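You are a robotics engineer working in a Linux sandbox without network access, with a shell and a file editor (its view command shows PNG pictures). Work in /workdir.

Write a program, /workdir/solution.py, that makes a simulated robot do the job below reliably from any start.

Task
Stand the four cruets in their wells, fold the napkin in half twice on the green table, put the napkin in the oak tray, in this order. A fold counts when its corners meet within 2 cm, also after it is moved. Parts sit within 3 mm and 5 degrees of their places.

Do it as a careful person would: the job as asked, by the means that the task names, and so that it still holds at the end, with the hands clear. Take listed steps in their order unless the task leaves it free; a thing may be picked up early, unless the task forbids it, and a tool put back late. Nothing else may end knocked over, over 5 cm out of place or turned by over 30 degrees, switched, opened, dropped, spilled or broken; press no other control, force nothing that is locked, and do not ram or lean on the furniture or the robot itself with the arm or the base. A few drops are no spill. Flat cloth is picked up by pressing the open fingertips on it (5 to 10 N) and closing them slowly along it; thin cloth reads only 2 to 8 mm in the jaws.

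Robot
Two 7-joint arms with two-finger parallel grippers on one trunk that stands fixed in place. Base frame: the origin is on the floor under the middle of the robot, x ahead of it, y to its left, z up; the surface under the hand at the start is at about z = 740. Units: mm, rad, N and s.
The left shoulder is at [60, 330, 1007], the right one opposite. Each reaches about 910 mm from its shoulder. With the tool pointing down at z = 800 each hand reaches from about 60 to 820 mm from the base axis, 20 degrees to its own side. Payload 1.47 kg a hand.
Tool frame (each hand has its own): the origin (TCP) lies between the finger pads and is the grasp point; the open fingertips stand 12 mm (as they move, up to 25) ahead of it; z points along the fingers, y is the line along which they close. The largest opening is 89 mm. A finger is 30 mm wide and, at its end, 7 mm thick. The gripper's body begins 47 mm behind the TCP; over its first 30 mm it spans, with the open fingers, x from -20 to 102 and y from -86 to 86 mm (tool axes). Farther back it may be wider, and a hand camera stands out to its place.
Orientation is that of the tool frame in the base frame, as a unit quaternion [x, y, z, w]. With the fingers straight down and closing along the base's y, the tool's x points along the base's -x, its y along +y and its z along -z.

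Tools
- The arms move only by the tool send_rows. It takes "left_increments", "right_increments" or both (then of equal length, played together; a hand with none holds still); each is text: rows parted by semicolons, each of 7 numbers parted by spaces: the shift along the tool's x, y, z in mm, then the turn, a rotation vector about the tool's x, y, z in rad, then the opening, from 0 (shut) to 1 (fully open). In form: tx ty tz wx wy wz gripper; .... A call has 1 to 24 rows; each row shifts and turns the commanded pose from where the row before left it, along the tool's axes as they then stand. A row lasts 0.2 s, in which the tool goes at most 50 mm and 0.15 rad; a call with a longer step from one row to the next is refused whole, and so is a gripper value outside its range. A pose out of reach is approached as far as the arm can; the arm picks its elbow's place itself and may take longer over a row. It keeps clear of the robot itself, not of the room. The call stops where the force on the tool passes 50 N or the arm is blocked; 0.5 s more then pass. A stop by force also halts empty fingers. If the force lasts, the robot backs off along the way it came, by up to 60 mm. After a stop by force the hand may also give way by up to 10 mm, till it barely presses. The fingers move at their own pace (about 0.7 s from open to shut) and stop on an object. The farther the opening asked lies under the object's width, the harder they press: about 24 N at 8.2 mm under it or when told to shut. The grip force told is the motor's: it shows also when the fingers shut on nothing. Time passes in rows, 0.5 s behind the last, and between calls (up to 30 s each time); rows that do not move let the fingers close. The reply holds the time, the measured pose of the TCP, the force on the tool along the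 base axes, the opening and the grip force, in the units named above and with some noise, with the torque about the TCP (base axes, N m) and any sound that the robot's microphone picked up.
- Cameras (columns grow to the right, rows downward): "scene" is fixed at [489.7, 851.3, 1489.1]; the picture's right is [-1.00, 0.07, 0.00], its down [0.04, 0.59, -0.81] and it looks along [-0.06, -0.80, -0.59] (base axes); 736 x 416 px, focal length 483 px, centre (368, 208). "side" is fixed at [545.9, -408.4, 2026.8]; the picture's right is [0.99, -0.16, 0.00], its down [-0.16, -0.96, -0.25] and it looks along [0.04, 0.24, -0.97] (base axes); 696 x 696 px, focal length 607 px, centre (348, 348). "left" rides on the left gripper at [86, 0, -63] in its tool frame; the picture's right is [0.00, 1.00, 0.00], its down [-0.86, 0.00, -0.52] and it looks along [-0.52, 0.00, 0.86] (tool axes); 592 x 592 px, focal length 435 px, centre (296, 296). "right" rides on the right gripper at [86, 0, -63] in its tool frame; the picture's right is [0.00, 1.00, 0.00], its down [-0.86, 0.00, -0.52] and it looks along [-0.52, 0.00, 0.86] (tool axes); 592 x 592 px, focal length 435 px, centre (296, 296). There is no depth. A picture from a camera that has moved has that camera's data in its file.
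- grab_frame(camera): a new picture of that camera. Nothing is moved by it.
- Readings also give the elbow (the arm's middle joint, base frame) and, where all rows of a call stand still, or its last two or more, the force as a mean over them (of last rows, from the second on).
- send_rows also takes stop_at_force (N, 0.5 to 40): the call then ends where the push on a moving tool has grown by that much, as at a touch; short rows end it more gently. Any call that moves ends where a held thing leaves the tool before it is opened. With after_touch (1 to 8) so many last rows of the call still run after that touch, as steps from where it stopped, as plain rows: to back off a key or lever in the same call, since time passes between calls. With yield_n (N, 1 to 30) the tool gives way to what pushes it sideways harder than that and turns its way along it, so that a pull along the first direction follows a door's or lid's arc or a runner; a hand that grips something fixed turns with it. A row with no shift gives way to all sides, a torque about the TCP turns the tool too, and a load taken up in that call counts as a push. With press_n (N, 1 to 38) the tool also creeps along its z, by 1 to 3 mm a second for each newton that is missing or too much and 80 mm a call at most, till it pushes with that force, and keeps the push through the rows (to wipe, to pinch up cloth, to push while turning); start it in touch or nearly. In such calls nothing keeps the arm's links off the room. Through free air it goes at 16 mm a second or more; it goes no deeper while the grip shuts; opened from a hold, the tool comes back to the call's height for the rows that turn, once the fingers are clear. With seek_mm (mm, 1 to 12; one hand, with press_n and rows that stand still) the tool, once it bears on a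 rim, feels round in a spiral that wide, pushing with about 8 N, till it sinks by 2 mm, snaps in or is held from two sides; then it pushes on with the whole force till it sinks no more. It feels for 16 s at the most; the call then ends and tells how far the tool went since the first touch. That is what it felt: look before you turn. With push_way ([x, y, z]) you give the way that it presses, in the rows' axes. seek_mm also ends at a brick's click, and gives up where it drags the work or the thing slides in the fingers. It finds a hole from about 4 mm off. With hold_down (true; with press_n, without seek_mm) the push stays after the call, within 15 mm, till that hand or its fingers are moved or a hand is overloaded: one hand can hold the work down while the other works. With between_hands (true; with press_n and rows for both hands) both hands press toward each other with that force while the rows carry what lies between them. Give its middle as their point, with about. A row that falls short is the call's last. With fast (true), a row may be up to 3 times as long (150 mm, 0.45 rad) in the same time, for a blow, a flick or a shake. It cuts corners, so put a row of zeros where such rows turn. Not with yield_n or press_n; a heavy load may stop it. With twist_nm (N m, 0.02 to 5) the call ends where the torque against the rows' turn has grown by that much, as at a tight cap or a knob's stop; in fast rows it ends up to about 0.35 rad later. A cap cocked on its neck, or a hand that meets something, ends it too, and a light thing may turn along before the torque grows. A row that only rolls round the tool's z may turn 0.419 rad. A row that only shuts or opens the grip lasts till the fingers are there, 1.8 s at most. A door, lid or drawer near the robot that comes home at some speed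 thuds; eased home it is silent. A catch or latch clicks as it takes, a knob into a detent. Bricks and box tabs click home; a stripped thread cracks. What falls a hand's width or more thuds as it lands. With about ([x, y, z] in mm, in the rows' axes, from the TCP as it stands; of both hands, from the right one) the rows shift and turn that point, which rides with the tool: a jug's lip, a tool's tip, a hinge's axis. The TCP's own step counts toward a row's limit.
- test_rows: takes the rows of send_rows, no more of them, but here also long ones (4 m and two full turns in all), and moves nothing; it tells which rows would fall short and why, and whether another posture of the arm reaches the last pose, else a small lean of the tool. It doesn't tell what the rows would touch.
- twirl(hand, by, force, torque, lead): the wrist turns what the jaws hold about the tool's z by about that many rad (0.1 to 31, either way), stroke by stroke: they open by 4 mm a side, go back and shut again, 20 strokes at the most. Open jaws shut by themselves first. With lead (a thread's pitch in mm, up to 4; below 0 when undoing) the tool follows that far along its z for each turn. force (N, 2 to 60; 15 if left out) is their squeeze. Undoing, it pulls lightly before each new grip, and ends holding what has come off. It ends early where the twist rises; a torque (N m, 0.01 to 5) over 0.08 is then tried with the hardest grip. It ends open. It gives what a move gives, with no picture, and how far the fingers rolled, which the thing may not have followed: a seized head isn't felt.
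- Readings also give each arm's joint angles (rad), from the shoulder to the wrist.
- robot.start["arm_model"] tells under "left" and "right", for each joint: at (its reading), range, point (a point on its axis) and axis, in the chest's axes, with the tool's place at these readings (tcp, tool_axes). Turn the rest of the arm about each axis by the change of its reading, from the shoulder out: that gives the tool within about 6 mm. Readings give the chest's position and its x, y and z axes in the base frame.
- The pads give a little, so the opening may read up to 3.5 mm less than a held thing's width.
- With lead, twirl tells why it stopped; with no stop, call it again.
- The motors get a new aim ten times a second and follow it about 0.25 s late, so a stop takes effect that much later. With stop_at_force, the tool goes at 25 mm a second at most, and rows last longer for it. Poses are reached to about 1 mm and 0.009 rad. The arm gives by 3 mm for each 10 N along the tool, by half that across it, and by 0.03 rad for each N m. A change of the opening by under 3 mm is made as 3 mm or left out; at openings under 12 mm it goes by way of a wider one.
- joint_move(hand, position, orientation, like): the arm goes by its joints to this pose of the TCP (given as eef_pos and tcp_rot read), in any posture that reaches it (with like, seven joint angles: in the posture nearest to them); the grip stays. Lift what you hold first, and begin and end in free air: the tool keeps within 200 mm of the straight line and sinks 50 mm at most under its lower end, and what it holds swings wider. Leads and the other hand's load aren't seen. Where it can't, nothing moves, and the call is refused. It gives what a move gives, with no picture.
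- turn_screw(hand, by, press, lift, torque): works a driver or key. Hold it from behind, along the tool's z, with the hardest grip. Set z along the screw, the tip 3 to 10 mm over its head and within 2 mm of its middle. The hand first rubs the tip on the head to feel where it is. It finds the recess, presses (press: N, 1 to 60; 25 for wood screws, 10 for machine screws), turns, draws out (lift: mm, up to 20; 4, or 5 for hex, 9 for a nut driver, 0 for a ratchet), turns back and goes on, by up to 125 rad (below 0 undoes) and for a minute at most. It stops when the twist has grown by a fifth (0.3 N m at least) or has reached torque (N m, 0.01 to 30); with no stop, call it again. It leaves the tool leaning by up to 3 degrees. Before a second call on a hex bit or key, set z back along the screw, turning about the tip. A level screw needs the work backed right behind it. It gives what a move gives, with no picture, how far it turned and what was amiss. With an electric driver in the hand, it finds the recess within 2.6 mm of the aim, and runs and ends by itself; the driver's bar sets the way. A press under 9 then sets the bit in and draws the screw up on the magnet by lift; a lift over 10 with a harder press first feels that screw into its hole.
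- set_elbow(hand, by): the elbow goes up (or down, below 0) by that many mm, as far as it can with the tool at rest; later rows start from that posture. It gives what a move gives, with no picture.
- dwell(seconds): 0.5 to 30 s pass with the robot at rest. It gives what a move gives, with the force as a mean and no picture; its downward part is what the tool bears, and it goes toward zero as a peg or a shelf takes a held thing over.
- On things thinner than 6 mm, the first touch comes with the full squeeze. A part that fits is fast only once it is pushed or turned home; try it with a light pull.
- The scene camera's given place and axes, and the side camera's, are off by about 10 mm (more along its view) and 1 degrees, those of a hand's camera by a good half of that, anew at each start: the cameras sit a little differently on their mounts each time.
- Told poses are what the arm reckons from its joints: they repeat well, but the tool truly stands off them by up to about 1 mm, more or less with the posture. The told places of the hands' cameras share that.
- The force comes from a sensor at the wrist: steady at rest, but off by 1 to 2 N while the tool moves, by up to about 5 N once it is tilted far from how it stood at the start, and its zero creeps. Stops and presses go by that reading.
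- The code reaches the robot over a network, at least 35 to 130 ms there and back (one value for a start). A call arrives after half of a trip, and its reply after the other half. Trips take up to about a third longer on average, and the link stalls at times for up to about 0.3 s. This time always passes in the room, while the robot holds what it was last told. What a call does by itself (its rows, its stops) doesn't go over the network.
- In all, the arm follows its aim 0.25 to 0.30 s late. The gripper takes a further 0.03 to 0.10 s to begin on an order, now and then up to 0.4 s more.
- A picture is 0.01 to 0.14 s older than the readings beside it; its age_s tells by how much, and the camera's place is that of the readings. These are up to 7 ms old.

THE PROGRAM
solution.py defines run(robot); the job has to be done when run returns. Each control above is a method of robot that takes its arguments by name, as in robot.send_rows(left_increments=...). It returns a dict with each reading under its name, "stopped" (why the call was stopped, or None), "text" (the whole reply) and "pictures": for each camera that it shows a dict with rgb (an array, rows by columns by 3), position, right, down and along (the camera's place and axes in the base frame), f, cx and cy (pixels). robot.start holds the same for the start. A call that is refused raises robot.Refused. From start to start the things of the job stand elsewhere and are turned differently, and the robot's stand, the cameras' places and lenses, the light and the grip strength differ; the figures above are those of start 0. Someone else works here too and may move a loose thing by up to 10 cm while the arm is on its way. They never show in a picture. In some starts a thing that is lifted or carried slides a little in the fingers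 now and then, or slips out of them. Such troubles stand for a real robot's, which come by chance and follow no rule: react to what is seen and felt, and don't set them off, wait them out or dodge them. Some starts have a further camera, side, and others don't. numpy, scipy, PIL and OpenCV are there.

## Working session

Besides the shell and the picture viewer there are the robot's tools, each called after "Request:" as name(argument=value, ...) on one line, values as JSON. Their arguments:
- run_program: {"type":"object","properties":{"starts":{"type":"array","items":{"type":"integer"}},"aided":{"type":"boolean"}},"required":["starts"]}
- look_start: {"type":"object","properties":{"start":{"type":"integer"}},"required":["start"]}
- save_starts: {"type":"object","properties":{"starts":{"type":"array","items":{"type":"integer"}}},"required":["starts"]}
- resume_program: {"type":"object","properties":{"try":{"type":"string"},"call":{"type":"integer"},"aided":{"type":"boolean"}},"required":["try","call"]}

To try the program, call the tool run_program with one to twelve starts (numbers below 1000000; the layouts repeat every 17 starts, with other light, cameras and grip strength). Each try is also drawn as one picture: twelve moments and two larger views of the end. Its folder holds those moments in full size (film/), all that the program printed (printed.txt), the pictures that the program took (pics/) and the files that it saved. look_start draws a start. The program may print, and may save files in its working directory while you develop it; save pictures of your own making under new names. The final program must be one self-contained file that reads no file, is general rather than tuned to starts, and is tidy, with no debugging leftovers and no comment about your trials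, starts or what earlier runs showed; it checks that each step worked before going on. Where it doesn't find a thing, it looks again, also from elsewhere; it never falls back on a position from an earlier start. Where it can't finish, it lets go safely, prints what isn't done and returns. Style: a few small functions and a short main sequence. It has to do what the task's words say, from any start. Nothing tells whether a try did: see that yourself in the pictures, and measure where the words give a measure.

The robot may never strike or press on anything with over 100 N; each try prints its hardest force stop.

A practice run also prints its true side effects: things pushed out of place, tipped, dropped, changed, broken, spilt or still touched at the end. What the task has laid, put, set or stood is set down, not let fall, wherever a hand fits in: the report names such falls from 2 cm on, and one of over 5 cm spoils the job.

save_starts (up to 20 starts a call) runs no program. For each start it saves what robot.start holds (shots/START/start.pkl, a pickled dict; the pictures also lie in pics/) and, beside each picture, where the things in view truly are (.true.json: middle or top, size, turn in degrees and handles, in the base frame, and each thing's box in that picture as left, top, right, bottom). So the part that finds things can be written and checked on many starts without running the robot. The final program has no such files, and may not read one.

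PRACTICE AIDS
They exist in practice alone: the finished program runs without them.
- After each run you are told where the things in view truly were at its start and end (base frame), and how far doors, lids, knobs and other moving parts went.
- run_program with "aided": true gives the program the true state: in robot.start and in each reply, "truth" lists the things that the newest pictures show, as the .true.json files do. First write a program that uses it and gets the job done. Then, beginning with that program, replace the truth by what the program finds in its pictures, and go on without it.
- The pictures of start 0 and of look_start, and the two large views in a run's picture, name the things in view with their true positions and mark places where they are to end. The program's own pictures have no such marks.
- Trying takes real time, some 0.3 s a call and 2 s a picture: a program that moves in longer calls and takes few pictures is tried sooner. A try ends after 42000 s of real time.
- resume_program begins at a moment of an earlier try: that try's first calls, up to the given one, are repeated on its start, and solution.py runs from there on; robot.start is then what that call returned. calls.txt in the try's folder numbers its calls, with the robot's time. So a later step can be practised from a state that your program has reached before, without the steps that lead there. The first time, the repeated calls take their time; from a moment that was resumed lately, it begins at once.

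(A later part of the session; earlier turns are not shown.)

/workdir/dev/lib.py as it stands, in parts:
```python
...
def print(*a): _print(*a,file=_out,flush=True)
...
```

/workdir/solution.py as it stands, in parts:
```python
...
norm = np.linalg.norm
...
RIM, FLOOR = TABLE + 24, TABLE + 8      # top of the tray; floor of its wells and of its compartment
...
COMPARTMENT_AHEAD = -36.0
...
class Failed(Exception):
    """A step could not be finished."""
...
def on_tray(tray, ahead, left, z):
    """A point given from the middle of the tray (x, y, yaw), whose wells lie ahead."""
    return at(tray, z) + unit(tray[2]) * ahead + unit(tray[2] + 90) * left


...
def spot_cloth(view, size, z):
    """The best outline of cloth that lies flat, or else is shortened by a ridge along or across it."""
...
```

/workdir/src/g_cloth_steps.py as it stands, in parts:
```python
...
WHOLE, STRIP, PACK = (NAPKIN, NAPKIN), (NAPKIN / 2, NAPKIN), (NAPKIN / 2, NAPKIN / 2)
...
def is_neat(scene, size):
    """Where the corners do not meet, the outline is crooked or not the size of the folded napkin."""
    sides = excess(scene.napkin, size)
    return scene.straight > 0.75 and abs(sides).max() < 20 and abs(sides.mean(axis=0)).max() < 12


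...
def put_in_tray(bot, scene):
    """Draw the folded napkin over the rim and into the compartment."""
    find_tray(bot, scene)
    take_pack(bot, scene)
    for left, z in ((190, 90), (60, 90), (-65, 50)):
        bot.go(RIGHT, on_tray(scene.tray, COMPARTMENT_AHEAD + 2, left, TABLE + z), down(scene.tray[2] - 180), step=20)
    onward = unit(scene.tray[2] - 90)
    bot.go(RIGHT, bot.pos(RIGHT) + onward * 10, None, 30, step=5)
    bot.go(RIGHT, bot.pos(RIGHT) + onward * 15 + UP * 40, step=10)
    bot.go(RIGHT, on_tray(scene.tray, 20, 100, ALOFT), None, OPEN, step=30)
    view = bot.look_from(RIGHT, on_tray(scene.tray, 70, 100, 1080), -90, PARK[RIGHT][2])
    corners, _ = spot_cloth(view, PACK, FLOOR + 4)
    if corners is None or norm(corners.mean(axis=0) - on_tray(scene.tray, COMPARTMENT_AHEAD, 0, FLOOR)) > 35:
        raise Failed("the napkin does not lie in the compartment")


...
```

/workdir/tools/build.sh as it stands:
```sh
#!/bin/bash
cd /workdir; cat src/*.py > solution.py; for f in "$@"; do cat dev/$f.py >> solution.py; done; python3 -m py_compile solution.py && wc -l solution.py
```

```bash
cd /workdir; python3 - <<'E'
p='src/g_cloth_steps.py'; s=open(p).read()
s=s.replace('''    corners, _ = spot_cloth(view, PACK, FLOOR + 4)
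    if corners is None or norm(corners.mean(axis=0) - on_tray(scene.tray, COMPARTMENT_AHEAD, 0, FLOOR)) > 35:
        raise Failed("the napkin does not lie in the compartment")
''','''    scene.napkin, scene.straight = spot_cloth(view, PACK, FLOOR + 4)
    middle = on_tray(scene.tray, COMPARTMENT_AHEAD, 0, FLOOR)
    if scene.napkin is None or norm(scene.napkin.mean(axis=0) - middle) > 35:
        raise Failed("the napkin does not lie in the compartment")
    if not is_neat(scene, PACK):
        raise Failed("the corners of the napkin have come apart on the way into the tray")
''')
open(p,'w').write(s)
E
tools/build.sh; awk 'length>120' solution.py | wc -l; cp solution.py solution_v6.py; sed -n '/^def take_pack/,/^# ------.*the job/p' solution.py
```

```text
1223 solution.py
0
def take_pack(bot, scene):
    """The right hand takes the folded napkin by its last crease, and lifts that a little."""
    for _ in range(4):
        far_right, _, _, near_right = scene.napkin
        inward = unit(heading_of(far_right - near_right) + 90)
        point, rot = at((far_right + near_right) / 2 + inward * 5, TABLE + 4), down(heading_of(inward) + 90)
        bot.swing(RIGHT, at(point, ALOFT), rot, 120)
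        if pinch(bot, {RIGHT: (point, rot, inward / 2)}, 50, 12, 10, {RIGHT: 2.55}):
            bot.go(RIGHT, at(bot.pos(RIGHT) - inward * 10, TABLE + 50), step=20)
            return
        find_napkin(bot, scene, PACK)
    raise Failed("the fingers get no hold of the folded napkin")


def fold_again(bot, scene):
    for _ in range(8):
        if lay_pack(bot, scene):
            find_napkin(bot, scene, PACK)
            if is_neat(scene, PACK):
                return
            raise Failed("the corners of the second fold do not meet")
        flatten(bot, scene, STRIP)
    raise Failed("the fingers do not get hold of both layers of the napkin")


def put_in_tray(bot, scene):
    """Draw the folded napkin over the rim and into the compartment."""
    find_tray(bot, scene)
    take_pack(bot, scene)
    for left, z in ((190, 90), (60, 90), (-65, 50)):
        bot.go(RIGHT, on_tray(scene.tray, COMPARTMENT_AHEAD + 2, left, TABLE + z), down(scene.tray[2] - 180), step=20)
    onward = unit(scene.tray[2] - 90)
    bot.go(RIGHT, bot.pos(RIGHT) + onward * 10, None, 30, step=5)
    bot.go(RIGHT, bot.pos(RIGHT) + onward * 15 + UP * 40, step=10)
    bot.go(RIGHT, on_tray(scene.tray, 20, 100, ALOFT), None, OPEN, step=30)
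    view = bot.look_from(RIGHT, on_tray(scene.tray, 70, 100, 1080), -90, PARK[RIGHT][2])
    scene.napkin, scene.straight = spot_cloth(view, PACK, FLOOR + 4)
    middle = on_tray(scene.tray, COMPARTMENT_AHEAD, 0, FLOOR)
    if scene.napkin is None or norm(scene.napkin.mean(axis=0) - middle) > 35:
        raise Failed("the napkin does not lie in the compartment")
    if not is_neat(scene, PACK):
        raise Failed("the corners of the napkin have come apart on the way into the tray")


# ---------------------------------------------------------------- the job
```

Request:
run_program(starts=[3633,3634,3635,3636,3637,3638,3639,3640,3641,3642,3643,3644])

```text
start 3633: the program ran to its end; ended at 400 s after 281 calls; force stops 0; side effects: none; picture: runs/073_start3633/film.png
truly, at the start (base frame, mm): salt shaker middle [403.0, 198.0, 771.0], turned -10.0 degrees; pepper shaker middle [772.0, 210.0, 773.0], turned -160.0 degrees; vinegar cruet middle [435.0, 279.0, 785.0], turned -93.0 degrees; oil cruet middle [553.0, 280.0, 785.0], turned 90.0 degrees; napkin middle [595.0, -18.0, 741.0], its own corners [[786.0, -160.0, 741.0], [736.0, 173.0, 741.0], [404.0, 122.0, 741.0], [450.0, -205.0, 741.0]], 100% lying open; green table top [745.0, -83.0, 740.0], turned 90.0 degrees; oak tray top [524.0, -380.0, 748.0], turned 90.0 degrees; oak tray middle [560.0, -380.0, 752.0], turned -90.0 degrees
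truly, at the end (base frame, mm): salt shaker middle [680.0, -283.0, 779.0], turned -16.0 degrees; pepper shaker middle [681.0, -338.0, 781.0], turned -174.0 degrees; vinegar cruet middle [681.0, -399.0, 793.0], turned -111.0 degrees; oil cruet middle [681.0, -467.0, 793.0], turned 78.0 degrees; napkin middle [526.0, -378.0, 750.0], its own corners [[449.0, -295.0, 750.0], [448.0, -294.0, 751.0], [447.0, -294.0, 752.0], [449.0, -298.0, 749.0]], 26% lying open; green table top [745.0, -83.0, 740.0], turned 90.0 degrees; oak tray top [524.0, -380.0, 748.0], turned 90.0 degrees; oak tray middle [560.0, -380.0, 752.0], turned -90.0 degrees; tray leaflet middle [935.0, -325.0, 873.0], turned -95.0 degrees
The cruets stand in their wells and the folded napkin lies in the tray.

start 3634: the program ran to its end; ended at 396 s after 268 calls; force stops 0; side effects: none; picture: runs/073_start3634/film.png
truly, at the start (base frame, mm): salt shaker middle [390.0, 163.0, 771.0], turned -85.0 degrees; pepper shaker middle [387.0, 339.0, 773.0], turned -53.0 degrees; vinegar cruet middle [343.0, 250.0, 785.0], turned -61.0 degrees; oil cruet middle [699.0, 331.0, 785.0], turned 25.0 degrees; napkin middle [417.0, -29.0, 741.0], its own corners [[605.0, -175.0, 741.0], [562.0, 158.0, 741.0], [229.0, 115.0, 741.0], [268.0, -213.0, 741.0]], 100% lying open; green table top [595.0, -83.0, 740.0], turned 90.0 degrees; oak tray top [374.0, -380.0, 748.0], turned 90.0 degrees; oak tray middle [410.0, -380.0, 752.0], turned -90.0 degrees; tray leaflet middle [771.0, -316.0, 873.0], turned -97.0 degrees
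truly, at the end (base frame, mm): salt shaker middle [530.0, -283.0, 779.0], turned -81.0 degrees; pepper shaker middle [530.0, -339.0, 781.0], turned -108.0 degrees; vinegar cruet middle [529.0, -400.0, 793.0], turned -65.0 degrees; oil cruet middle [530.0, -467.0, 793.0], turned 12.0 degrees; napkin middle [373.0, -378.0, 750.0], its own corners [[297.0, -295.0, 749.0], [294.0, -295.0, 750.0], [293.0, -295.0, 751.0], [297.0, -297.0, 749.0]], 26% lying open; green table top [595.0, -83.0, 740.0], turned 90.0 degrees; oak tray top [374.0, -380.0, 748.0], turned 90.0 degrees; oak tray middle [410.0, -380.0, 752.0], turned -90.0 degrees; tray leaflet middle [771.0, -316.0, 873.0], turned -97.0 degrees
The cruets stand in their wells and the folded napkin lies in the tray.

start 3635: the program ran to its end; ended at 409 s after 296 calls; force stops 0; side effects: none; picture: runs/073_start3635/film.png
truly, at the start (base frame, mm): salt shaker middle [550.0, 281.0, 771.0], turned -129.0 degrees; pepper shaker middle [653.0, 342.0, 773.0], turned 91.0 degrees; vinegar cruet middle [408.0, 330.0, 785.0], turned 124.0 degrees; oil cruet middle [737.0, 279.0, 785.0], turned -90.0 degrees; napkin middle [521.0, 6.0, 741.0], its own corners [[701.0, -150.0, 741.0], [675.0, 186.0, 741.0], [341.0, 160.0, 741.0], [363.0, -170.0, 741.0]], 100% lying open; green table top [695.0, -33.0, 740.0], turned 90.0 degrees; oak tray top [474.0, -330.0, 748.0], turned 90.0 degrees; oak tray middle [510.0, -330.0, 752.0], turned -90.0 degrees
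truly, at the end (base frame, mm): salt shaker middle [631.0, -233.0, 779.0], turned -159.0 degrees; pepper shaker middle [630.0, -288.0, 781.0], turned 65.0 degrees; vinegar cruet middle [631.0, -350.0, 793.0], turned 107.0 degrees; oil cruet middle [630.0, -416.0, 793.0], turned -109.0 degrees; napkin middle [474.0, -329.0, 750.0], its own corners [[397.0, -247.0, 749.0], [394.0, -248.0, 750.0], [392.0, -247.0, 751.0], [396.0, -250.0, 749.0]], 26% lying open; green table top [695.0, -33.0, 740.0], turned 90.0 degrees; oak tray top [474.0, -330.0, 748.0], turned 90.0 degrees; oak tray middle [510.0, -330.0, 752.0], turned -90.0 degrees; tray leaflet middle [841.0, -302.0, 873.0], turned -93.0 degrees
The cruets stand in their wells and the folded napkin lies in the tray.

start 3636: the program ran to its end; ended at 407 s after 268 calls; force stops 0; side effects: none; picture: runs/073_start3636/film.png
truly, at the start (base frame, mm): salt shaker middle [736.0, 235.0, 771.0], turned -85.0 degrees; pepper shaker middle [496.0, 252.0, 773.0], turned -148.0 degrees; vinegar cruet middle [276.0, 271.0, 785.0], turned 28.0 degrees; oil cruet middle [433.0, 206.0, 785.0], turned -1.0 degrees; napkin middle [419.0, -33.0, 741.0], its own corners [[617.0, -167.0, 741.0], [552.0, 163.0, 741.0], [223.0, 98.0, 741.0], [283.0, -227.0, 741.0]], 100% lying open; green table top [595.0, -83.0, 740.0], turned 90.0 degrees; oak tray top [374.0, -380.0, 748.0], turned 90.0 degrees; oak tray middle [410.0, -380.0, 752.0], turned -90.0 degrees; tray leaflet middle [796.0, -339.0, 873.0], turned -75.0 degrees
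truly, at the end (base frame, mm): salt shaker middle [530.0, -281.0, 779.0], turned -110.0 degrees; pepper shaker middle [532.0, -337.0, 781.0], turned 115.0 degrees; vinegar cruet middle [532.0, -398.0, 793.0], turned 28.0 degrees; oil cruet middle [532.0, -466.0, 793.0], turned 5.0 degrees; napkin middle [375.0, -376.0, 750.0], its own corners [[297.0, -295.0, 750.0], [295.0, -294.0, 751.0], [294.0, -293.0, 752.0], [297.0, -298.0, 749.0]], 26% lying open; green table top [595.0, -83.0, 740.0], turned 90.0 degrees; oak tray top [375.0, -380.0, 748.0], turned 90.0 degrees; oak tray middle [411.0, -380.0, 752.0], turned -90.0 degrees; tray leaflet middle [796.0, -339.0, 873.0], turned -75.0 degrees
The cruets stand in their wells and the folded napkin lies in the tray.

start 3637: the program ran to its end; ended at 618 s after 398 calls; force stops 1, the hardest at 50 N; side effects: none; picture: runs/073_start3637/film.png
truly, at the start (base frame, mm): salt shaker middle [389.0, 217.0, 771.0], turned 177.0 degrees; pepper shaker middle [458.0, 300.0, 773.0], turned -67.0 degrees; vinegar cruet middle [601.0, 382.0, 785.0], turned -100.0 degrees; oil cruet middle [683.0, 264.0, 785.0], turned 56.0 degrees; napkin middle [578.0, 68.0, 742.0], its own corners [[768.0, -73.0, 741.0], [723.0, 249.0, 741.0], [390.0, 204.0, 740.0], [432.0, -116.0, 741.0]], 98% lying open; green table top [745.0, -33.0, 740.0], turned 90.0 degrees; oak tray top [524.0, -330.0, 748.0], turned 90.0 degrees; oak tray middle [560.0, -330.0, 752.0], turned -90.0 degrees
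truly, at the end (base frame, mm): salt shaker middle [680.0, -234.0, 779.0], turned 177.0 degrees; pepper shaker middle [681.0, -288.0, 781.0], turned -121.0 degrees; vinegar cruet middle [681.0, -350.0, 793.0], turned -125.0 degrees; oil cruet middle [681.0, -417.0, 793.0], turned 34.0 degrees; napkin middle [529.0, -330.0, 750.0], its own corners [[458.0, -242.0, 749.0], [456.0, -241.0, 750.0], [456.0, -241.0, 751.0], [455.0, -247.0, 749.0]], 26% lying open; green table top [745.0, -33.0, 740.0], turned 90.0 degrees; oak tray top [524.0, -330.0, 748.0], turned 90.0 degrees; oak tray middle [560.0, -330.0, 752.0], turned -90.0 degrees; tray leaflet middle [978.0, -222.0, 873.0], turned -94.0 degrees
The cruets stand in their wells and the folded napkin lies in the tray.

start 3638: the program ran to its end; ended at 434 s after 288 calls; force stops 0; side effects: none; picture: runs/073_start3638/film.png
truly, at the start (base frame, mm): salt shaker middle [670.0, 241.0, 771.0], turned 95.0 degrees; pepper shaker middle [401.0, 217.0, 773.0], turned 11.0 degrees; vinegar cruet middle [487.0, 240.0, 785.0], turned -128.0 degrees; oil cruet middle [587.0, 194.0, 785.0], turned 138.0 degrees; napkin middle [531.0, -85.0, 741.0], its own corners [[723.0, -226.0, 741.0], [671.0, 106.0, 741.0], [339.0, 54.0, 741.0], [387.0, -273.0, 741.0]], 100% lying open; green table top [695.0, -133.0, 740.0], turned 90.0 degrees; oak tray top [474.0, -430.0, 748.0], turned 90.0 degrees; oak tray middle [510.0, -430.0, 752.0], turned -90.0 degrees; tray leaflet middle [906.0, -317.0, 873.0], turned -104.0 degrees
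truly, at the end (base frame, mm): salt shaker middle [630.0, -333.0, 779.0], turned 55.0 degrees; pepper shaker middle [631.0, -388.0, 781.0], turned 53.0 degrees; vinegar cruet middle [630.0, -449.0, 793.0], turned -153.0 degrees; oil cruet middle [631.0, -517.0, 793.0], turned 113.0 degrees; napkin middle [476.0, -427.0, 750.0], its own corners [[398.0, -344.0, 750.0], [397.0, -344.0, 751.0], [396.0, -343.0, 752.0], [398.0, -347.0, 749.0]], 27% lying open; green table top [695.0, -133.0, 740.0], turned 90.0 degrees; oak tray top [474.0, -430.0, 748.0], turned 90.0 degrees; oak tray middle [510.0, -430.0, 752.0], turned -90.0 degrees; tray leaflet middle [906.0, -317.0, 873.0], turned -104.0 degrees
The cruets stand in their wells and the folded napkin lies in the tray.

start 3639: the program ran to its end; ended at 422 s after 266 calls; force stops 0; side effects: none; picture: runs/073_start3639/film.png
truly, at the start (base frame, mm): salt shaker middle [371.0, 151.0, 771.0], turned -142.0 degrees; pepper shaker middle [664.0, 114.0, 773.0], turned 132.0 degrees; vinegar cruet middle [674.0, 187.0, 785.0], turned 78.0 degrees; oil cruet middle [439.0, 160.0, 785.0], turned 8.0 degrees; napkin middle [467.0, -134.0, 741.0], its own corners [[649.0, -287.0, 741.0], [619.0, 48.0, 741.0], [284.0, 17.0, 741.0], [312.0, -313.0, 741.0]], 100% lying open; green table top [645.0, -183.0, 740.0], turned 90.0 degrees; oak tray top [424.0, -480.0, 748.0], turned 90.0 degrees; oak tray middle [460.0, -480.0, 752.0], turned -90.0 degrees
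truly, at the end (base frame, mm): salt shaker middle [581.0, -383.0, 779.0], turned 123.0 degrees; pepper shaker middle [580.0, -438.0, 781.0], turned 102.0 degrees; vinegar cruet middle [580.0, -499.0, 793.0], turned 45.0 degrees; oil cruet middle [580.0, -567.0, 793.0], turned 10.0 degrees; napkin middle [424.0, -478.0, 750.0], its own corners [[348.0, -394.0, 750.0], [346.0, -394.0, 751.0], [345.0, -393.0, 752.0], [348.0, -397.0, 749.0]], 26% lying open; green table top [645.0, -183.0, 740.0], turned 90.0 degrees; oak tray top [424.0, -480.0, 748.0], turned 90.0 degrees; oak tray middle [460.0, -480.0, 752.0], turned -90.0 degrees; tray leaflet middle [832.0, -409.0, 873.0], turned -76.0 degrees
The cruets stand in their wells and the folded napkin lies in the tray.

start 3640: the program ran to its end; ended at 460 s after 330 calls; force stops 0; side effects: none; picture: runs/073_start3640/film.png
truly, at the start (base frame, mm): salt shaker middle [296.0, 328.0, 771.0], turned -48.0 degrees; pepper shaker middle [296.0, 390.0, 773.0], turned -177.0 degrees; vinegar cruet middle [480.0, 376.0, 785.0], turned 64.0 degrees; oil cruet middle [706.0, 302.0, 785.0], turned 84.0 degrees; napkin middle [445.0, 82.0, 741.0], its own corners [[636.0, -60.0, 741.0], [586.0, 272.0, 741.0], [254.0, 222.0, 741.0], [300.0, -106.0, 741.0]], 100% lying open; green table top [595.0, 17.0, 740.0], turned 90.0 degrees; oak tray top [374.0, -280.0, 748.0], turned 90.0 degrees; oak tray middle [410.0, -280.0, 752.0], turned -90.0 degrees; tray leaflet middle [816.0, -183.0, 873.0], turned -99.0 degrees
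truly, at the end (base frame, mm): salt shaker middle [530.0, -183.0, 779.0], turned -80.0 degrees; pepper shaker middle [531.0, -238.0, 781.0], turned 138.0 degrees; vinegar cruet middle [531.0, -299.0, 793.0], turned 34.0 degrees; oil cruet middle [531.0, -367.0, 793.0], turned 59.0 degrees; napkin middle [374.0, -281.0, 750.0], its own corners [[298.0, -198.0, 750.0], [295.0, -198.0, 751.0], [293.0, -198.0, 752.0], [298.0, -200.0, 749.0]], 25% lying open; green table top [595.0, 17.0, 740.0], turned 90.0 degrees; oak tray top [374.0, -280.0, 748.0], turned 90.0 degrees; oak tray middle [410.0, -280.0, 752.0], turned -90.0 degrees; tray leaflet middle [816.0, -183.0, 873.0], turned -99.0 degrees
The cruets stand in their wells and the folded napkin lies in the tray.

start 3641: the program ran to its end; ended at 583 s after 377 calls; force stops 0; side effects: none; picture: runs/073_start3641/film.png
truly, at the start (base frame, mm): salt shaker middle [350.0, 285.0, 771.0], turned 160.0 degrees; pepper shaker middle [638.0, 226.0, 773.0], turned -82.0 degrees; vinegar cruet middle [702.0, 211.0, 785.0], turned -20.0 degrees; oil cruet middle [471.0, 261.0, 785.0], turned -67.0 degrees; napkin middle [494.0, -27.0, 741.0], its own corners [[690.0, -162.0, 741.0], [627.0, 168.0, 741.0], [298.0, 106.0, 741.0], [356.0, -219.0, 741.0]], 100% lying open; green table top [695.0, -83.0, 740.0], turned 90.0 degrees; oak tray top [474.0, -380.0, 748.0], turned 90.0 degrees; oak tray middle [510.0, -380.0, 752.0], turned -90.0 degrees
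truly, at the end (base frame, mm): salt shaker middle [631.0, -282.0, 779.0], turned 155.0 degrees; pepper shaker middle [630.0, -338.0, 781.0], turned -100.0 degrees; vinegar cruet middle [630.0, -398.0, 793.0], turned -37.0 degrees; oil cruet middle [631.0, -467.0, 793.0], turned -79.0 degrees; napkin middle [475.0, -378.0, 751.0], its own corners [[400.0, -295.0, 749.0], [396.0, -294.0, 750.0], [394.0, -294.0, 751.0], [400.0, -297.0, 749.0]], 26% lying open; green table top [695.0, -83.0, 740.0], turned 90.0 degrees; oak tray top [474.0, -380.0, 748.0], turned 90.0 degrees; oak tray middle [510.0, -380.0, 752.0], turned -90.0 degrees; tray leaflet middle [866.0, -306.0, 873.0], turned -92.0 degrees
The cruets stand in their wells and the folded napkin lies in the tray.

start 3642: the program ran to its end; ended at 413 s after 280 calls; force stops 0; side effects: none; picture: runs/073_start3642/film.png
truly, at the start (base frame, mm): salt shaker middle [575.0, 254.0, 771.0], turned 114.0 degrees; pepper shaker middle [456.0, 369.0, 773.0], turned 58.0 degrees; vinegar cruet middle [428.0, 229.0, 785.0], turned -125.0 degrees; oil cruet middle [605.0, 356.0, 785.0], turned -62.0 degrees; napkin middle [563.0, 6.0, 741.0], its own corners [[766.0, -120.0, 741.0], [689.0, 204.0, 741.0], [362.0, 130.0, 741.0], [434.0, -193.0, 741.0]], 100% lying open; green table top [745.0, -33.0, 740.0], turned 90.0 degrees; oak tray top [524.0, -330.0, 748.0], turned 90.0 degrees; oak tray middle [560.0, -330.0, 752.0], turned -90.0 degrees
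truly, at the end (base frame, mm): salt shaker middle [681.0, -232.0, 779.0], turned 98.0 degrees; pepper shaker middle [681.0, -287.0, 781.0], turned 26.0 degrees; vinegar cruet middle [680.0, -348.0, 793.0], turned -122.0 degrees; oil cruet middle [681.0, -417.0, 793.0], turned -88.0 degrees; napkin middle [525.0, -328.0, 750.0], its own corners [[450.0, -244.0, 749.0], [451.0, -245.0, 750.0], [448.0, -243.0, 751.0], [449.0, -246.0, 749.0]], 26% lying open; green table top [745.0, -33.0, 740.0], turned 90.0 degrees; oak tray top [524.0, -330.0, 748.0], turned 90.0 degrees; oak tray middle [560.0, -330.0, 752.0], turned -90.0 degrees; tray leaflet middle [968.0, -187.0, 873.0], turned -73.0 degrees
The cruets stand in their wells and the folded napkin lies in the tray.

start 3643: the program ran to its end; ended at 380 s after 261 calls; force stops 0; side effects: none; picture: runs/073_start3643/film.png
truly, at the start (base frame, mm): salt shaker middle [573.0, 268.0, 771.0], turned 22.0 degrees; pepper shaker middle [443.0, 366.0, 773.0], turned 58.0 degrees; vinegar cruet middle [382.0, 187.0, 785.0], turned 175.0 degrees; oil cruet middle [310.0, 232.0, 785.0], turned -35.0 degrees; napkin middle [445.0, -18.0, 741.0], its own corners [[636.0, -160.0, 741.0], [586.0, 172.0, 741.0], [254.0, 122.0, 741.0], [300.0, -206.0, 741.0]], 100% lying open; green table top [595.0, -83.0, 740.0], turned 90.0 degrees; oak tray top [374.0, -380.0, 748.0], turned 90.0 degrees; oak tray middle [410.0, -380.0, 752.0], turned -90.0 degrees; tray leaflet middle [770.0, -247.0, 873.0], turned -98.0 degrees
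truly, at the end (base frame, mm): salt shaker middle [530.0, -283.0, 779.0], turned -1.0 degrees; pepper shaker middle [531.0, -338.0, 781.0], turned 20.0 degrees; vinegar cruet middle [531.0, -399.0, 793.0], turned 146.0 degrees; oil cruet middle [531.0, -467.0, 793.0], turned -31.0 degrees; napkin middle [375.0, -378.0, 750.0], its own corners [[299.0, -294.0, 749.0], [296.0, -294.0, 751.0], [294.0, -294.0, 752.0], [299.0, -297.0, 749.0]], 27% lying open; green table top [595.0, -83.0, 740.0], turned 90.0 degrees; oak tray top [374.0, -380.0, 748.0], turned 90.0 degrees; oak tray middle [410.0, -380.0, 752.0], turned -90.0 degrees; tray leaflet middle [770.0, -247.0, 873.0], turned -98.0 degrees
The cruets stand in their wells and the folded napkin lies in the tray.

start 3644: the program ran to its end; ended at 490 s after 353 calls; force stops 0; side effects: none; picture: runs/073_start3644/film.png
truly, at the start (base frame, mm): salt shaker middle [663.0, 227.0, 771.0], turned 57.0 degrees; pepper shaker middle [487.0, 255.0, 773.0], turned 172.0 degrees; vinegar cruet middle [361.0, 366.0, 785.0], turned -7.0 degrees; oil cruet middle [251.0, 401.0, 785.0], turned -129.0 degrees; napkin middle [408.0, 55.0, 741.0], its own corners [[592.0, -96.0, 741.0], [558.0, 238.0, 741.0], [224.0, 204.0, 741.0], [254.0, -125.0, 741.0]], 100% lying open; green table top [595.0, -33.0, 740.0], turned 90.0 degrees; oak tray top [374.0, -330.0, 748.0], turned 90.0 degrees; tray leaflet middle [780.0, -297.0, 873.0], turned -95.0 degrees; oak tray middle [410.0, -330.0, 752.0], turned -90.0 degrees
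truly, at the end (base frame, mm): salt shaker middle [530.0, -232.0, 779.0], turned 38.0 degrees; pepper shaker middle [530.0, -287.0, 781.0], turned 167.0 degrees; vinegar cruet middle [529.0, -348.0, 793.0], turned -36.0 degrees; oil cruet middle [531.0, -417.0, 793.0], turned 169.0 degrees; napkin middle [375.0, -327.0, 750.0], its own corners [[298.0, -245.0, 749.0], [296.0, -245.0, 750.0], [295.0, -244.0, 752.0], [297.0, -248.0, 749.0]], 27% lying open; green table top [595.0, -33.0, 740.0], turned 90.0 degrees; oak tray top [374.0, -330.0, 748.0], turned 90.0 degrees; oak tray middle [410.0, -330.0, 752.0], turned -90.0 degrees; tray leaflet middle [780.0, -297.0, 873.0], turned -95.0 degrees
The cruets stand in their wells and the folded napkin lies in the tray.
```

```bash
cd /workdir; ls runs/073_start3637 runs/073_start3637/film; head -3 runs/073_start3637/calls.txt; grep -v -E "(send_rows|joint_move|grab_frame)$" runs/073_start3637/calls.txt | head; python3 - <<'E'
import glob
for d in sorted(glob.glob('/workdir/runs/073*')):
    L=[l.split() for l in open(d+'/calls.txt') if l[0].isdigit()]
    g=[float(l[1]) for l in L if l[3]=='grab_frame']
    print(d[-4:],len(g),[int(b-a) for a,b in zip(g[-13:],g[-12:])])
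E
```

```text
runs/073_start3637:
calls.txt
film
film.png
pics
printed.txt
solution.py

runs/073_start3637/film:
00_0s.png
01_25s.png
02_63s.png
03_86s.png
04_108s.png
05_155s.png
06_198s.png
07_277s.png
08_343s.png
09_423s.png
10_581s.png
11_618s.png
1 1.3 s joint_move
2 2.8 s joint_move
3 4.1 s joint_move
3633 58 [4, 2, 1, 4, 6, 11, 3, 3, 46, 52, 4, 28]
3634 53 [4, 2, 1, 4, 5, 8, 5, 6, 48, 54, 9, 29]
3635 63 [4, 2, 1, 3, 5, 9, 2, 4, 38, 46, 5, 30]
3636 53 [4, 3, 1, 4, 6, 14, 5, 7, 48, 53, 7, 31]
3637 76 [4, 3, 1, 3, 6, 8, 2, 4, 46, 47, 4, 30]
3638 58 [4, 2, 0, 4, 5, 8, 3, 4, 49, 66, 4, 28]
3639 53 [4, 3, 1, 4, 6, 8, 5, 6, 54, 64, 6, 31]
3640 70 [4, 2, 1, 3, 5, 8, 4, 5, 35, 53, 6, 27]
3641 62 [5, 9, 3, 5, 46, 44, 55, 24, 48, 47, 5, 30]
3642 58 [4, 3, 1, 3, 6, 9, 2, 4, 37, 49, 5, 31]
3643 53 [4, 3, 1, 5, 7, 8, 5, 7, 48, 48, 7, 28]
3644 76 [4, 2, 1, 1, 5, 11, 5, 7, 35, 48, 6, 28]
```

View /workdir/runs/073_start3637/film.png

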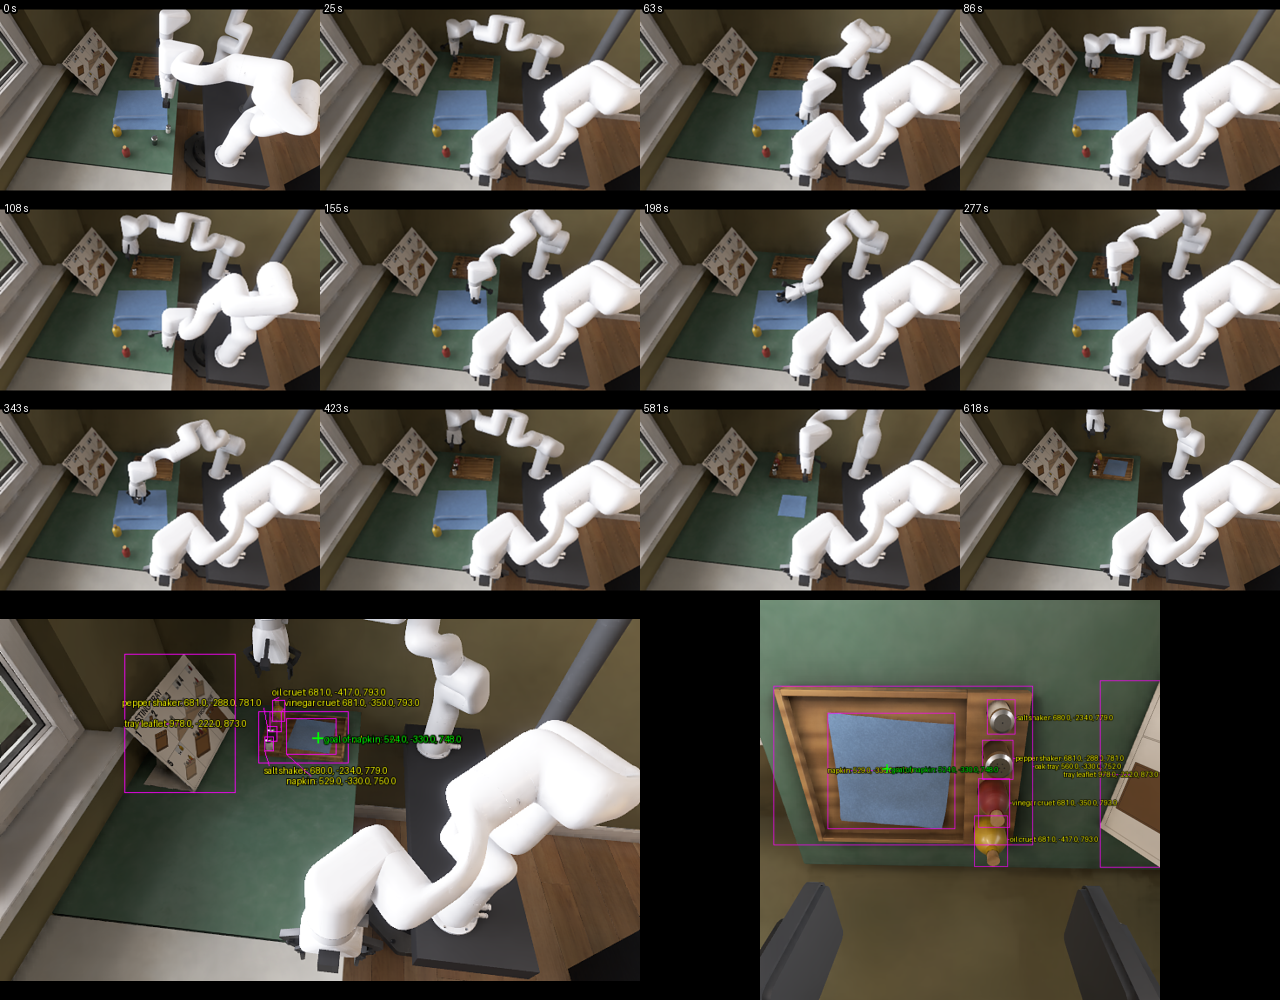

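```bash
cd /workdir; cat src/f_cruet_steps.py
```

```text
# ---------------------------------------------------------------- the cruets

GRASP = 50.0            # height of the grip above a cruet's foot
LYING_GRASP = 33.0      # and above the table, when it has fallen over
SLIDE = 10.0            # a cruet that has slid farther than this in the fingers is set down and gripped anew
WELL_TUCK = 130.0       # keeps the right elbow off the wall behind the tray
TRAY_LOOKOUTS = PARK[RIGHT][0], (560, -130, 1100), (450, -60, 1120)
CRUET_LOOKOUTS = ((500, 100, 1120), 90), ((500, 400, 1100), 270)
SEARCH = (400, 300), (650, 300), (450, 20), (700, 20)
TIPPING_WRIST = np.array([345.0, -10.0, 0.0])       # above this place the right wrist can lay the hand nearly level


def find_tray(bot, scene):
    """Look for the tray from high up; gives the view that shows it."""
    known = scene.tray is not None
    for pos in ([on_tray(scene.tray, 70, 100, 1080)] if known else []) + list(TRAY_LOOKOUTS):
        view = bot.look_from(RIGHT, pos, -90, PARK[RIGHT][2])
        tray = spot_tray(view, scene.tray[2] if known else None)
        if tray is not None:
            scene.tray = tray
            return view
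    raise Failed("the tray is not to be seen")


def measure_tray(bot, scene):
    """Circle the empty wells with the right hand's camera."""
    for _ in range(3):
        find_tray(bot, scene)
        yaw, views = scene.tray[2], []
        bot.swing(RIGHT, on_tray(scene.tray, WELLS_AHEAD, 30, 930), down(yaw - 90), WELL_TUCK)
        for ahead, left, z, turn in ((0, 30, 930, -90), (-30, 0, 930, -180), (0, -30, 930, -260), (0, 30, 840, -260),
                                     (0, 0, 840, -175), (0, 0, 840, -90)):
            bot.go(RIGHT, on_tray(scene.tray, WELLS_AHEAD + ahead, left, z), down(yaw + turn))
            views.append(bot.look(RIGHT))
        tray = fit_tray(views, scene.tray)
        if tray is not None:
            scene.tray = tray
            return
    raise Failed("the wells are not to be made out")


def distance(hand, points):
    return norm(points[..., :2] - SHOULDER[hand], axis=-1)


def hand_for(point):
    return RIGHT if distance(RIGHT, point) <= REACH else LEFT


def tuck_for(hand, point):
    return np.interp(point[1], [-150, 100], [WELL_TUCK, 60]) * (hand == RIGHT)


def room(points, others):
    """How far the nearest of the other cruets stands from these points, as far as that matters."""
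    return min([norm((point - other)[:2]) for point in points for other in others] + [75])


def others_of(scene, cruet):
    """The places that the other cruets take up now or later."""
    return [*scene.feet.values(), *(well_of(scene.tray, other) for other in CRUETS if other != cruet)]


def places(scene, cruet, centre, half):
    """Where near centre this cruet may stand: on the table, off the leaflet behind the tray and off the others."""
    feet = grid(at(centre, 0), half, 3.0).reshape(-1, 3)
    feet[:, 2] = ground_at(scene.tray, feet)
    ahead, left = (feet[:, :2] - scene.tray[:2]).T
    free = (ahead > -200) & (left > -130) & ((ahead < 250) | (left > 380)) & (distance(LEFT, feet) < 1100)
    for other in [foot for which, foot in scene.feet.items() if which != cruet]:
        free &= norm((feet - other)[:, :2], axis=1) > 25
    return feet[free]


def note_cruet(scene, cruet, views, centre, half):
    """Look for a standing cruet near centre; gives its foot, which the scene keeps, or None."""
    foot = spot_cruet(views, cruet, places(scene, cruet, centre, half))
    if foot is not None:
        scene.feet[cruet] = foot
    return foot


def survey_cruets(bot, scene):
    """See the cruets from both sides with the left hand's camera, which calibrates it too."""
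    views = [bot.look_from(LEFT, *lookout) for lookout in CRUET_LOOKOUTS]
    middle = np.mean([view.eye for view in views], axis=0)
    fit_cruets(views, places(scene, None, middle, 330))
    for some in (views, views[:1], views[1:]):
        for cruet in reversed(CRUETS):
            if cruet not in scene.feet:
                note_cruet(scene, cruet, some, middle, 330)
    scene.table = views[0]


def look_around(bot, scene, place):
    """Two views of a place, from either side of the arm's way to it."""
    hand = hand_for(place)
    bearing = heading_of(place[:2] - SHOULDER[hand])
    middle = at(SHOULDER[hand], 1050) + unit(bearing) * np.clip(distance(hand, place) - 40, 260, 540)
    middle[1] = max(middle[1], scene.tray[1] + 130)
    spots = [middle + unit(bearing + turn) * 90 for turn in (-90, 90)]
    return [bot.look_from(hand, spot, heading_of(place - spot), tuck_for(hand, spot)) for spot in spots]


def take_fallen(bot, cruet, hand, point, rot):
    """Grip a lying cruet and lift it; tells whether the hand holds it."""
    bot.park(OTHER[hand])
    bot.swing(hand, at(point, ALOFT), rot, tuck_for(hand, point))
    bot.go(hand, point + UP * 70, rot, 2 * cruet.radius + 20)
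    if not bot.go(hand, point, stop_at_force=6):
        bot.grip([hand], [2 * cruet.radius + 4, 0])
    if not holds(bot, hand, cruet):
        bot.grip([hand], [2 * cruet.radius + 20])
    bot.go(hand, at(point, ALOFT))
    return holds(bot, hand, cruet)


def put_fallen(bot, cruet, hand, point, rot):
    """Bring the held cruet to the table and let go of it; gives the place."""
    if not bot.swing(hand, at(point, ALOFT), rot, tuck_for(hand, point)):
        bot.go(hand, point + UP * 25, rot)
    if holds(bot, hand, cruet):
        bot.go(hand, point - UP * 10, stop_at_force=3, step=4)
    bot.grip([hand], [2 * cruet.radius + 4, 2 * cruet.radius + 20])
    bot.go(hand, at(bot.pos(hand), ALOFT))
    return bot.pos(hand)


def stand_up(bot, scene, cruet, point, heading):
    """Lay a fallen cruet in a free lane, its top ahead; or, where it lies so, take it aslant and tip it upright.

    Gives the place to look for it afterwards."""
    others = others_of(scene, cruet)
    free = max(range(-120, 21, 20), key=lambda y: min(abs(y - other[1]) for other in others))
    lane = np.array([490, free, TABLE + LYING_GRASP])

    def cost(yaw):
        roll = abs(wrap(yaw + 180 - heading_of(point[:2] - SHOULDER[hand_for(point)])))
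        return max(roll, 120) - 2 * room([point - unit(yaw) * out for out in (50, 90)], others)
    if norm(point - lane) < 30 and abs(wrap(heading)) < 15:
        hand, taken, goal = RIGHT, down(heading + 180, 30, heading + 180), lane + [90, 0, 3]
        outward = heading_of(goal - TIPPING_WRIST)
        put = down(outward + 180, 60, outward)
    else:
        yaw = min(heading, heading + 180, key=cost)
        hand, taken, goal, put = hand_for(point), down(yaw), lane, down(yaw - heading)
    return put_fallen(bot, cruet, hand, goal, put) if take_fallen(bot, cruet, hand, point, taken) else point


def find_cruet(bot, scene, cruet):
    """Search the table for a cruet, beginning where it was left, and stand it up if it has fallen over.

    Tells whether it stands. One that lies hard by the others has to wait until they are gone."""
    waiting = [at(place, TABLE) for place in (scene.left_at.get(cruet, SEARCH[1]), *SEARCH, scene.tray)]
    for _ in range(14):
        place = waiting.pop(0)
        views = look_around(bot, scene, place)
        foot, heading = spot_fallen(views, cruet, places(scene, cruet, place, 180))
        if foot is not None:
            point = foot + unit(heading) * 36 + UP * (LYING_GRASP - cruet.radius)
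            if room([point], scene.feet.values()) < cruet.radius + 45:
                break
            scene.left_at[cruet] = at(stand_up(bot, scene, cruet, point, heading), TABLE)
            waiting[:0] = scene.left_at[cruet], place
        elif note_cruet(scene, cruet, views, place, 180) is not None:
            return True
        if not waiting:
            break
    return False


def grasp_rotation(hand, foot, cruet, others):
    """Fingers and camera clear of the other cruets; leaning outward where the arm is at full stretch."""
    bearing, beyond = heading_of(foot[:2] - SHOULDER[hand]), distance(hand, foot) - REACH
    rolls = np.arange(-40, 41, 10) if beyond > 0 else np.arange(-130, 101, 10)

    def cost(yaw):
        across = unit(yaw + 90)
        fingers = room([foot + across * side * (cruet.radius + out) for side in (-1, 1) for out in (0, 30)], others)
        camera = room([foot - unit(yaw) * out for out in (40, 80)], others)
        return abs(wrap(yaw - (bearing + 180 if hand == LEFT else 270))) / 90 - fingers / 5 - min(camera, 50) / 20
    yaw = min(bearing + 180 + SIDE[hand] * rolls, key=cost)
    return down(yaw, beyond / 3 + 8 if beyond > 0 else 0, yaw + 180)


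def holds(bot, hand, cruet):
    return abs(bot.gap(hand) - 2 * cruet.radius + 0.5) < 2.5


def foot_held(bot, hand, hold):
    return bot.pos(hand) + bot.rot(hand).apply(hold)


def approach(bot, scene, cruet, hand):
    """Bring the open hand over the cruet; tells whether it stands where it was last seen."""
    foot = scene.feet.pop(cruet)
    rot = grasp_rotation(hand, foot, cruet, others_of(scene, cruet))
    bot.park(OTHER[hand])
    bot.swing(hand, at(foot, ALOFT + 15), rot, tuck_for(hand, foot))
    bot.go(hand, foot + UP * 122, rot, 2 * cruet.radius + 26)
    seen = note_cruet(scene, cruet, [bot.look(hand)], foot, 50)
    return seen is not None and norm(seen - foot) < 20


def take(bot, scene, cruet, hand):
    """Grip the cruet under the hand; gives its foot in the tool's frame, or None."""
    width, foot = 2 * cruet.radius, scene.feet.pop(cruet)
    bot.go(hand, foot + UP * 115)
    if not bot.go(hand, foot + UP * GRASP, stop_at_force=6):
        foot = fit_foot(bot.look(hand), cruet, foot)
        if not bot.go(hand, foot + UP * GRASP, stop_at_force=6):
            bot.grip([hand], [width + 4, 0])
        if holds(bot, hand, cruet):
            return bot.rot(hand).inv().apply(fit_foot(bot.look(hand), cruet, foot) - bot.pos(hand))
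        bot.grip([hand], [width + 26])
    bot.go(hand, at(bot.pos(hand), ALOFT))
    return None


def secure(bot, hand, cruet, hold):
    """Whether the cruet is still squeezed and has not slid far."""
    if not holds(bot, hand, cruet) or bot.now[hand + "_grasp_force"] < 10:
        return False
    foot = foot_held(bot, hand, hold)
    return foot[2] - fit_sunk(bot.look(hand), cruet, foot)[2] < SLIDE


def carry(bot, scene, cruet, hand, hold, goal, rot):
    """Take the held cruet to above a point, as low as the other things allow; tells whether that went well."""
    start = bot.pos(hand)
    way = np.linspace(start, goal, 50)[:, :2]
    crowded = any(norm(way - other[:2], axis=1).min() < 75 for other in scene.feet.values())
    z = ALOFT if crowded or ground_at(scene.tray, start) > TABLE else start[2] + 45
    if bot.go(hand, start + UP * 25) or not secure(bot, hand, cruet, hold):
        return False
    stopped = bot.go(hand, at(start, z)) or bot.go(hand, at(goal, z), rot, step=30)
    return not stopped and secure(bot, hand, cruet, hold)


def set_down(bot, scene, cruet, hand, hold):
    """Lower the cruet, if it is still between the fingers, until it stands; and let go."""
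    if bot.gap(hand) > cruet.radius:
        foot = foot_held(bot, hand, hold)
        scene.feet[cruet] = at(foot, ground_at(scene.tray, foot))
        bot.go(hand, bot.pos(hand) + scene.feet[cruet] - foot - UP * 6, stop_at_force=4, step=4)
    bot.grip([hand], [2 * cruet.radius + 24])
    bot.go(hand, at(bot.pos(hand), ALOFT))


def relay_spot(scene, foot):
    """An even, free place that both hands reach: not far from foot, but well off the edges of table and napkin."""
    spots = grid(np.array([450, 300, TABLE]), 200, 10.0).reshape(-1, 3)
    spots = spots[(distance(RIGHT, spots) < REACH - 15) & (distance(LEFT, spots) > 280)]
    rings = np.concatenate([circle(12) * radius for radius in (10, 25, 50, 80)])
    uneven = np.nan_to_num(scene.table.colours(spots[:, None] + rings).std(axis=1).max(axis=1), nan=1)
    crowding = sum(np.maximum(0, 90 - norm(spots - other, axis=1)) for other in scene.feet.values())
    return spots[np.argmin(norm(spots - foot, axis=1) + 3000 * uneven + 100 * crowding)]


def relay(bot, scene, cruet, hold):
    """The left hand sets its cruet down where the right hand reaches it."""
    foot = foot_held(bot, LEFT, hold)
    spot = relay_spot(scene, foot)
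    before, after = (heading_of(point[:2] - SHOULDER[LEFT]) for point in (foot, spot))
    turn = Rot.from_euler("z", after - before, degrees=True)
    carry(bot, scene, cruet, LEFT, hold, spot + turn.apply(bot.pos(LEFT) - foot), turn * bot.rot(LEFT))
    set_down(bot, scene, cruet, LEFT, hold)


def sink(bot, well, hold, feel):
    """Lower the held cruet into the well; tells whether it reached the floor. With feel, it may search on the rim."""
    def above_floor():
        return foot_held(bot, RIGHT, hold)[2] - FLOOR
    rot, lead = bot.rot(RIGHT), bot.rot(RIGHT).apply(hold)
    for _ in range(2):
        bot.go(RIGHT, well - lead + UP * 14, rot)
    bot.go(RIGHT, at(well, FLOOR - 8) - lead, rot, stop_at_force=5, step=3)
    before = np.inf
    while 3 < above_floor() < before - 1:
        before = above_floor()
        bot.grip([RIGHT], [0] * 8, press_n=10)
    if above_floor() > 4 and feel:
        bot.grip([RIGHT], [0] * 3, press_n=10, seek_mm=6)
    return above_floor() < 4


def beside_wells(scene):
    return on_tray(scene.tray, WELLS_AHEAD, 260, ALOFT)


def seat(bot, scene, cruet, hold):
    """Look at the well and at the held cruet and put one in the other; tells whether it is in.

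    The hand comes from beside the tray, and goes back there with a cruet that does not go in."""
    for feel in (False, False, True):
        rot = down(scene.tray[2] - 90)
        if ground_at(scene.tray, bot.pos(RIGHT)) == TABLE or bot.pos(RIGHT)[2] > ALOFT + 50:
            bot.swing(RIGHT, beside_wells(scene), rot, WELL_TUCK)
        if not holds(bot, RIGHT, cruet) or bot.go(RIGHT, at(well_of(scene.tray, cruet), ALOFT), rot):
            break
        view = bot.look(RIGHT)
        tray = fit_well(view, scene.tray, cruet)
        if tray is None:
            find_tray(bot, scene)
            continue
        slid = bot.rot(RIGHT).inv().apply(fit_sunk(view, cruet, foot_held(bot, RIGHT, hold)) - bot.pos(RIGHT))
        scene.tray = tray
        if norm(slid - hold) > SLIDE:
            break
        if sink(bot, well_of(tray, cruet), slid, feel):
            return True
        bot.go(RIGHT, at(bot.pos(RIGHT), ALOFT))
    if holds(bot, RIGHT, cruet):
        bot.go(RIGHT, beside_wells(scene))
    return False


def seen_in_well(bot, scene, cruet):
    well = well_of(scene.tray, cruet)
    bot.go(RIGHT, at(well, ALOFT), down(scene.tray[2] - 90))
    return stands_in(bot.look(RIGHT), cruet, well)


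def insert(bot, scene, cruet, hold):
    """The right hand stands its cruet in the well; tells whether it is seen to stand there."""
    arrived = carry(bot, scene, cruet, RIGHT, hold, beside_wells(scene), down(scene.tray[2] - 90))
    if not (arrived and seat(bot, scene, cruet, hold)):
        set_down(bot, scene, cruet, RIGHT, hold)
        return False
    bot.grip([RIGHT], [2 * cruet.radius + 16])
    bot.go(RIGHT, at(bot.pos(RIGHT), ALOFT))
    return seen_in_well(bot, scene, cruet)


def stand_cruet(bot, scene, cruet):
    """Bring a cruet from wherever it is to its well; tells whether that worked."""
    for _ in range(8):
        if cruet not in scene.feet and not find_cruet(bot, scene, cruet):
            break
        hand = hand_for(scene.feet[cruet])
        hold = take(bot, scene, cruet, hand) if approach(bot, scene, cruet, hand) else None
        if hold is not None and hand == LEFT:
            relay(bot, scene, cruet, hold)
        done = hold is not None and hand == RIGHT and insert(bot, scene, cruet, hold)
        scene.left_at[cruet] = bot.pos(hand)
        if done:
            return True
    return False


def stand_cruets(bot, scene):
    measure_tray(bot, scene)
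    survey_cruets(bot, scene)
    seated = []
    for _ in range(3):
        seated += [cruet for cruet in CRUETS if cruet not in seated and stand_cruet(bot, scene, cruet)]
        bot.grip([RIGHT], [OPEN])
        view = find_tray(bot, scene)
        seated = [cruet for cruet in seated
                  if stands_in(view, cruet, well_of(scene.tray, cruet)) or seen_in_well(bot, scene, cruet)]
        if len(seated) == len(CRUETS):
            return
    raise Failed("not in their wells: " + ", ".join(cruet.name for cruet in CRUETS if cruet not in seated))
```

```bash
cd /workdir; python3 - <<'E'
from PIL import Image,ImageDraw
import glob,os
d='/workdir/runs/073_start3637'
L=[l.split() for l in open(d+'/calls.txt') if l[0].isdigit()]
g=[(int(l[0]),float(l[1])) for l in L if l[3]=='grab_frame']
f=[x for x in sorted(glob.glob(d+'/pics/*.png')) if not os.path.basename(x).startswith('000')]
print(len(f),len(g))
sel=[(x,c) for x,c in zip(f,g) if 115<c[1]<315]
print(len(sel))
W=Image.new('RGB',(296*6,296*((len(sel)+5)//6)))
for i,(n,c) in enumerate(sel):
    im=Image.open(n).convert('RGB').resize((296,296)); ImageDraw.Draw(im).text((4,4),'%d %.0fs %s'%(*c,n[-9:-4]),fill='yellow'); W.paste(im,(296*(i%6),296*(i//6)))
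W.save('/tmp/m.png')
E
```

```text
76 76
15
```

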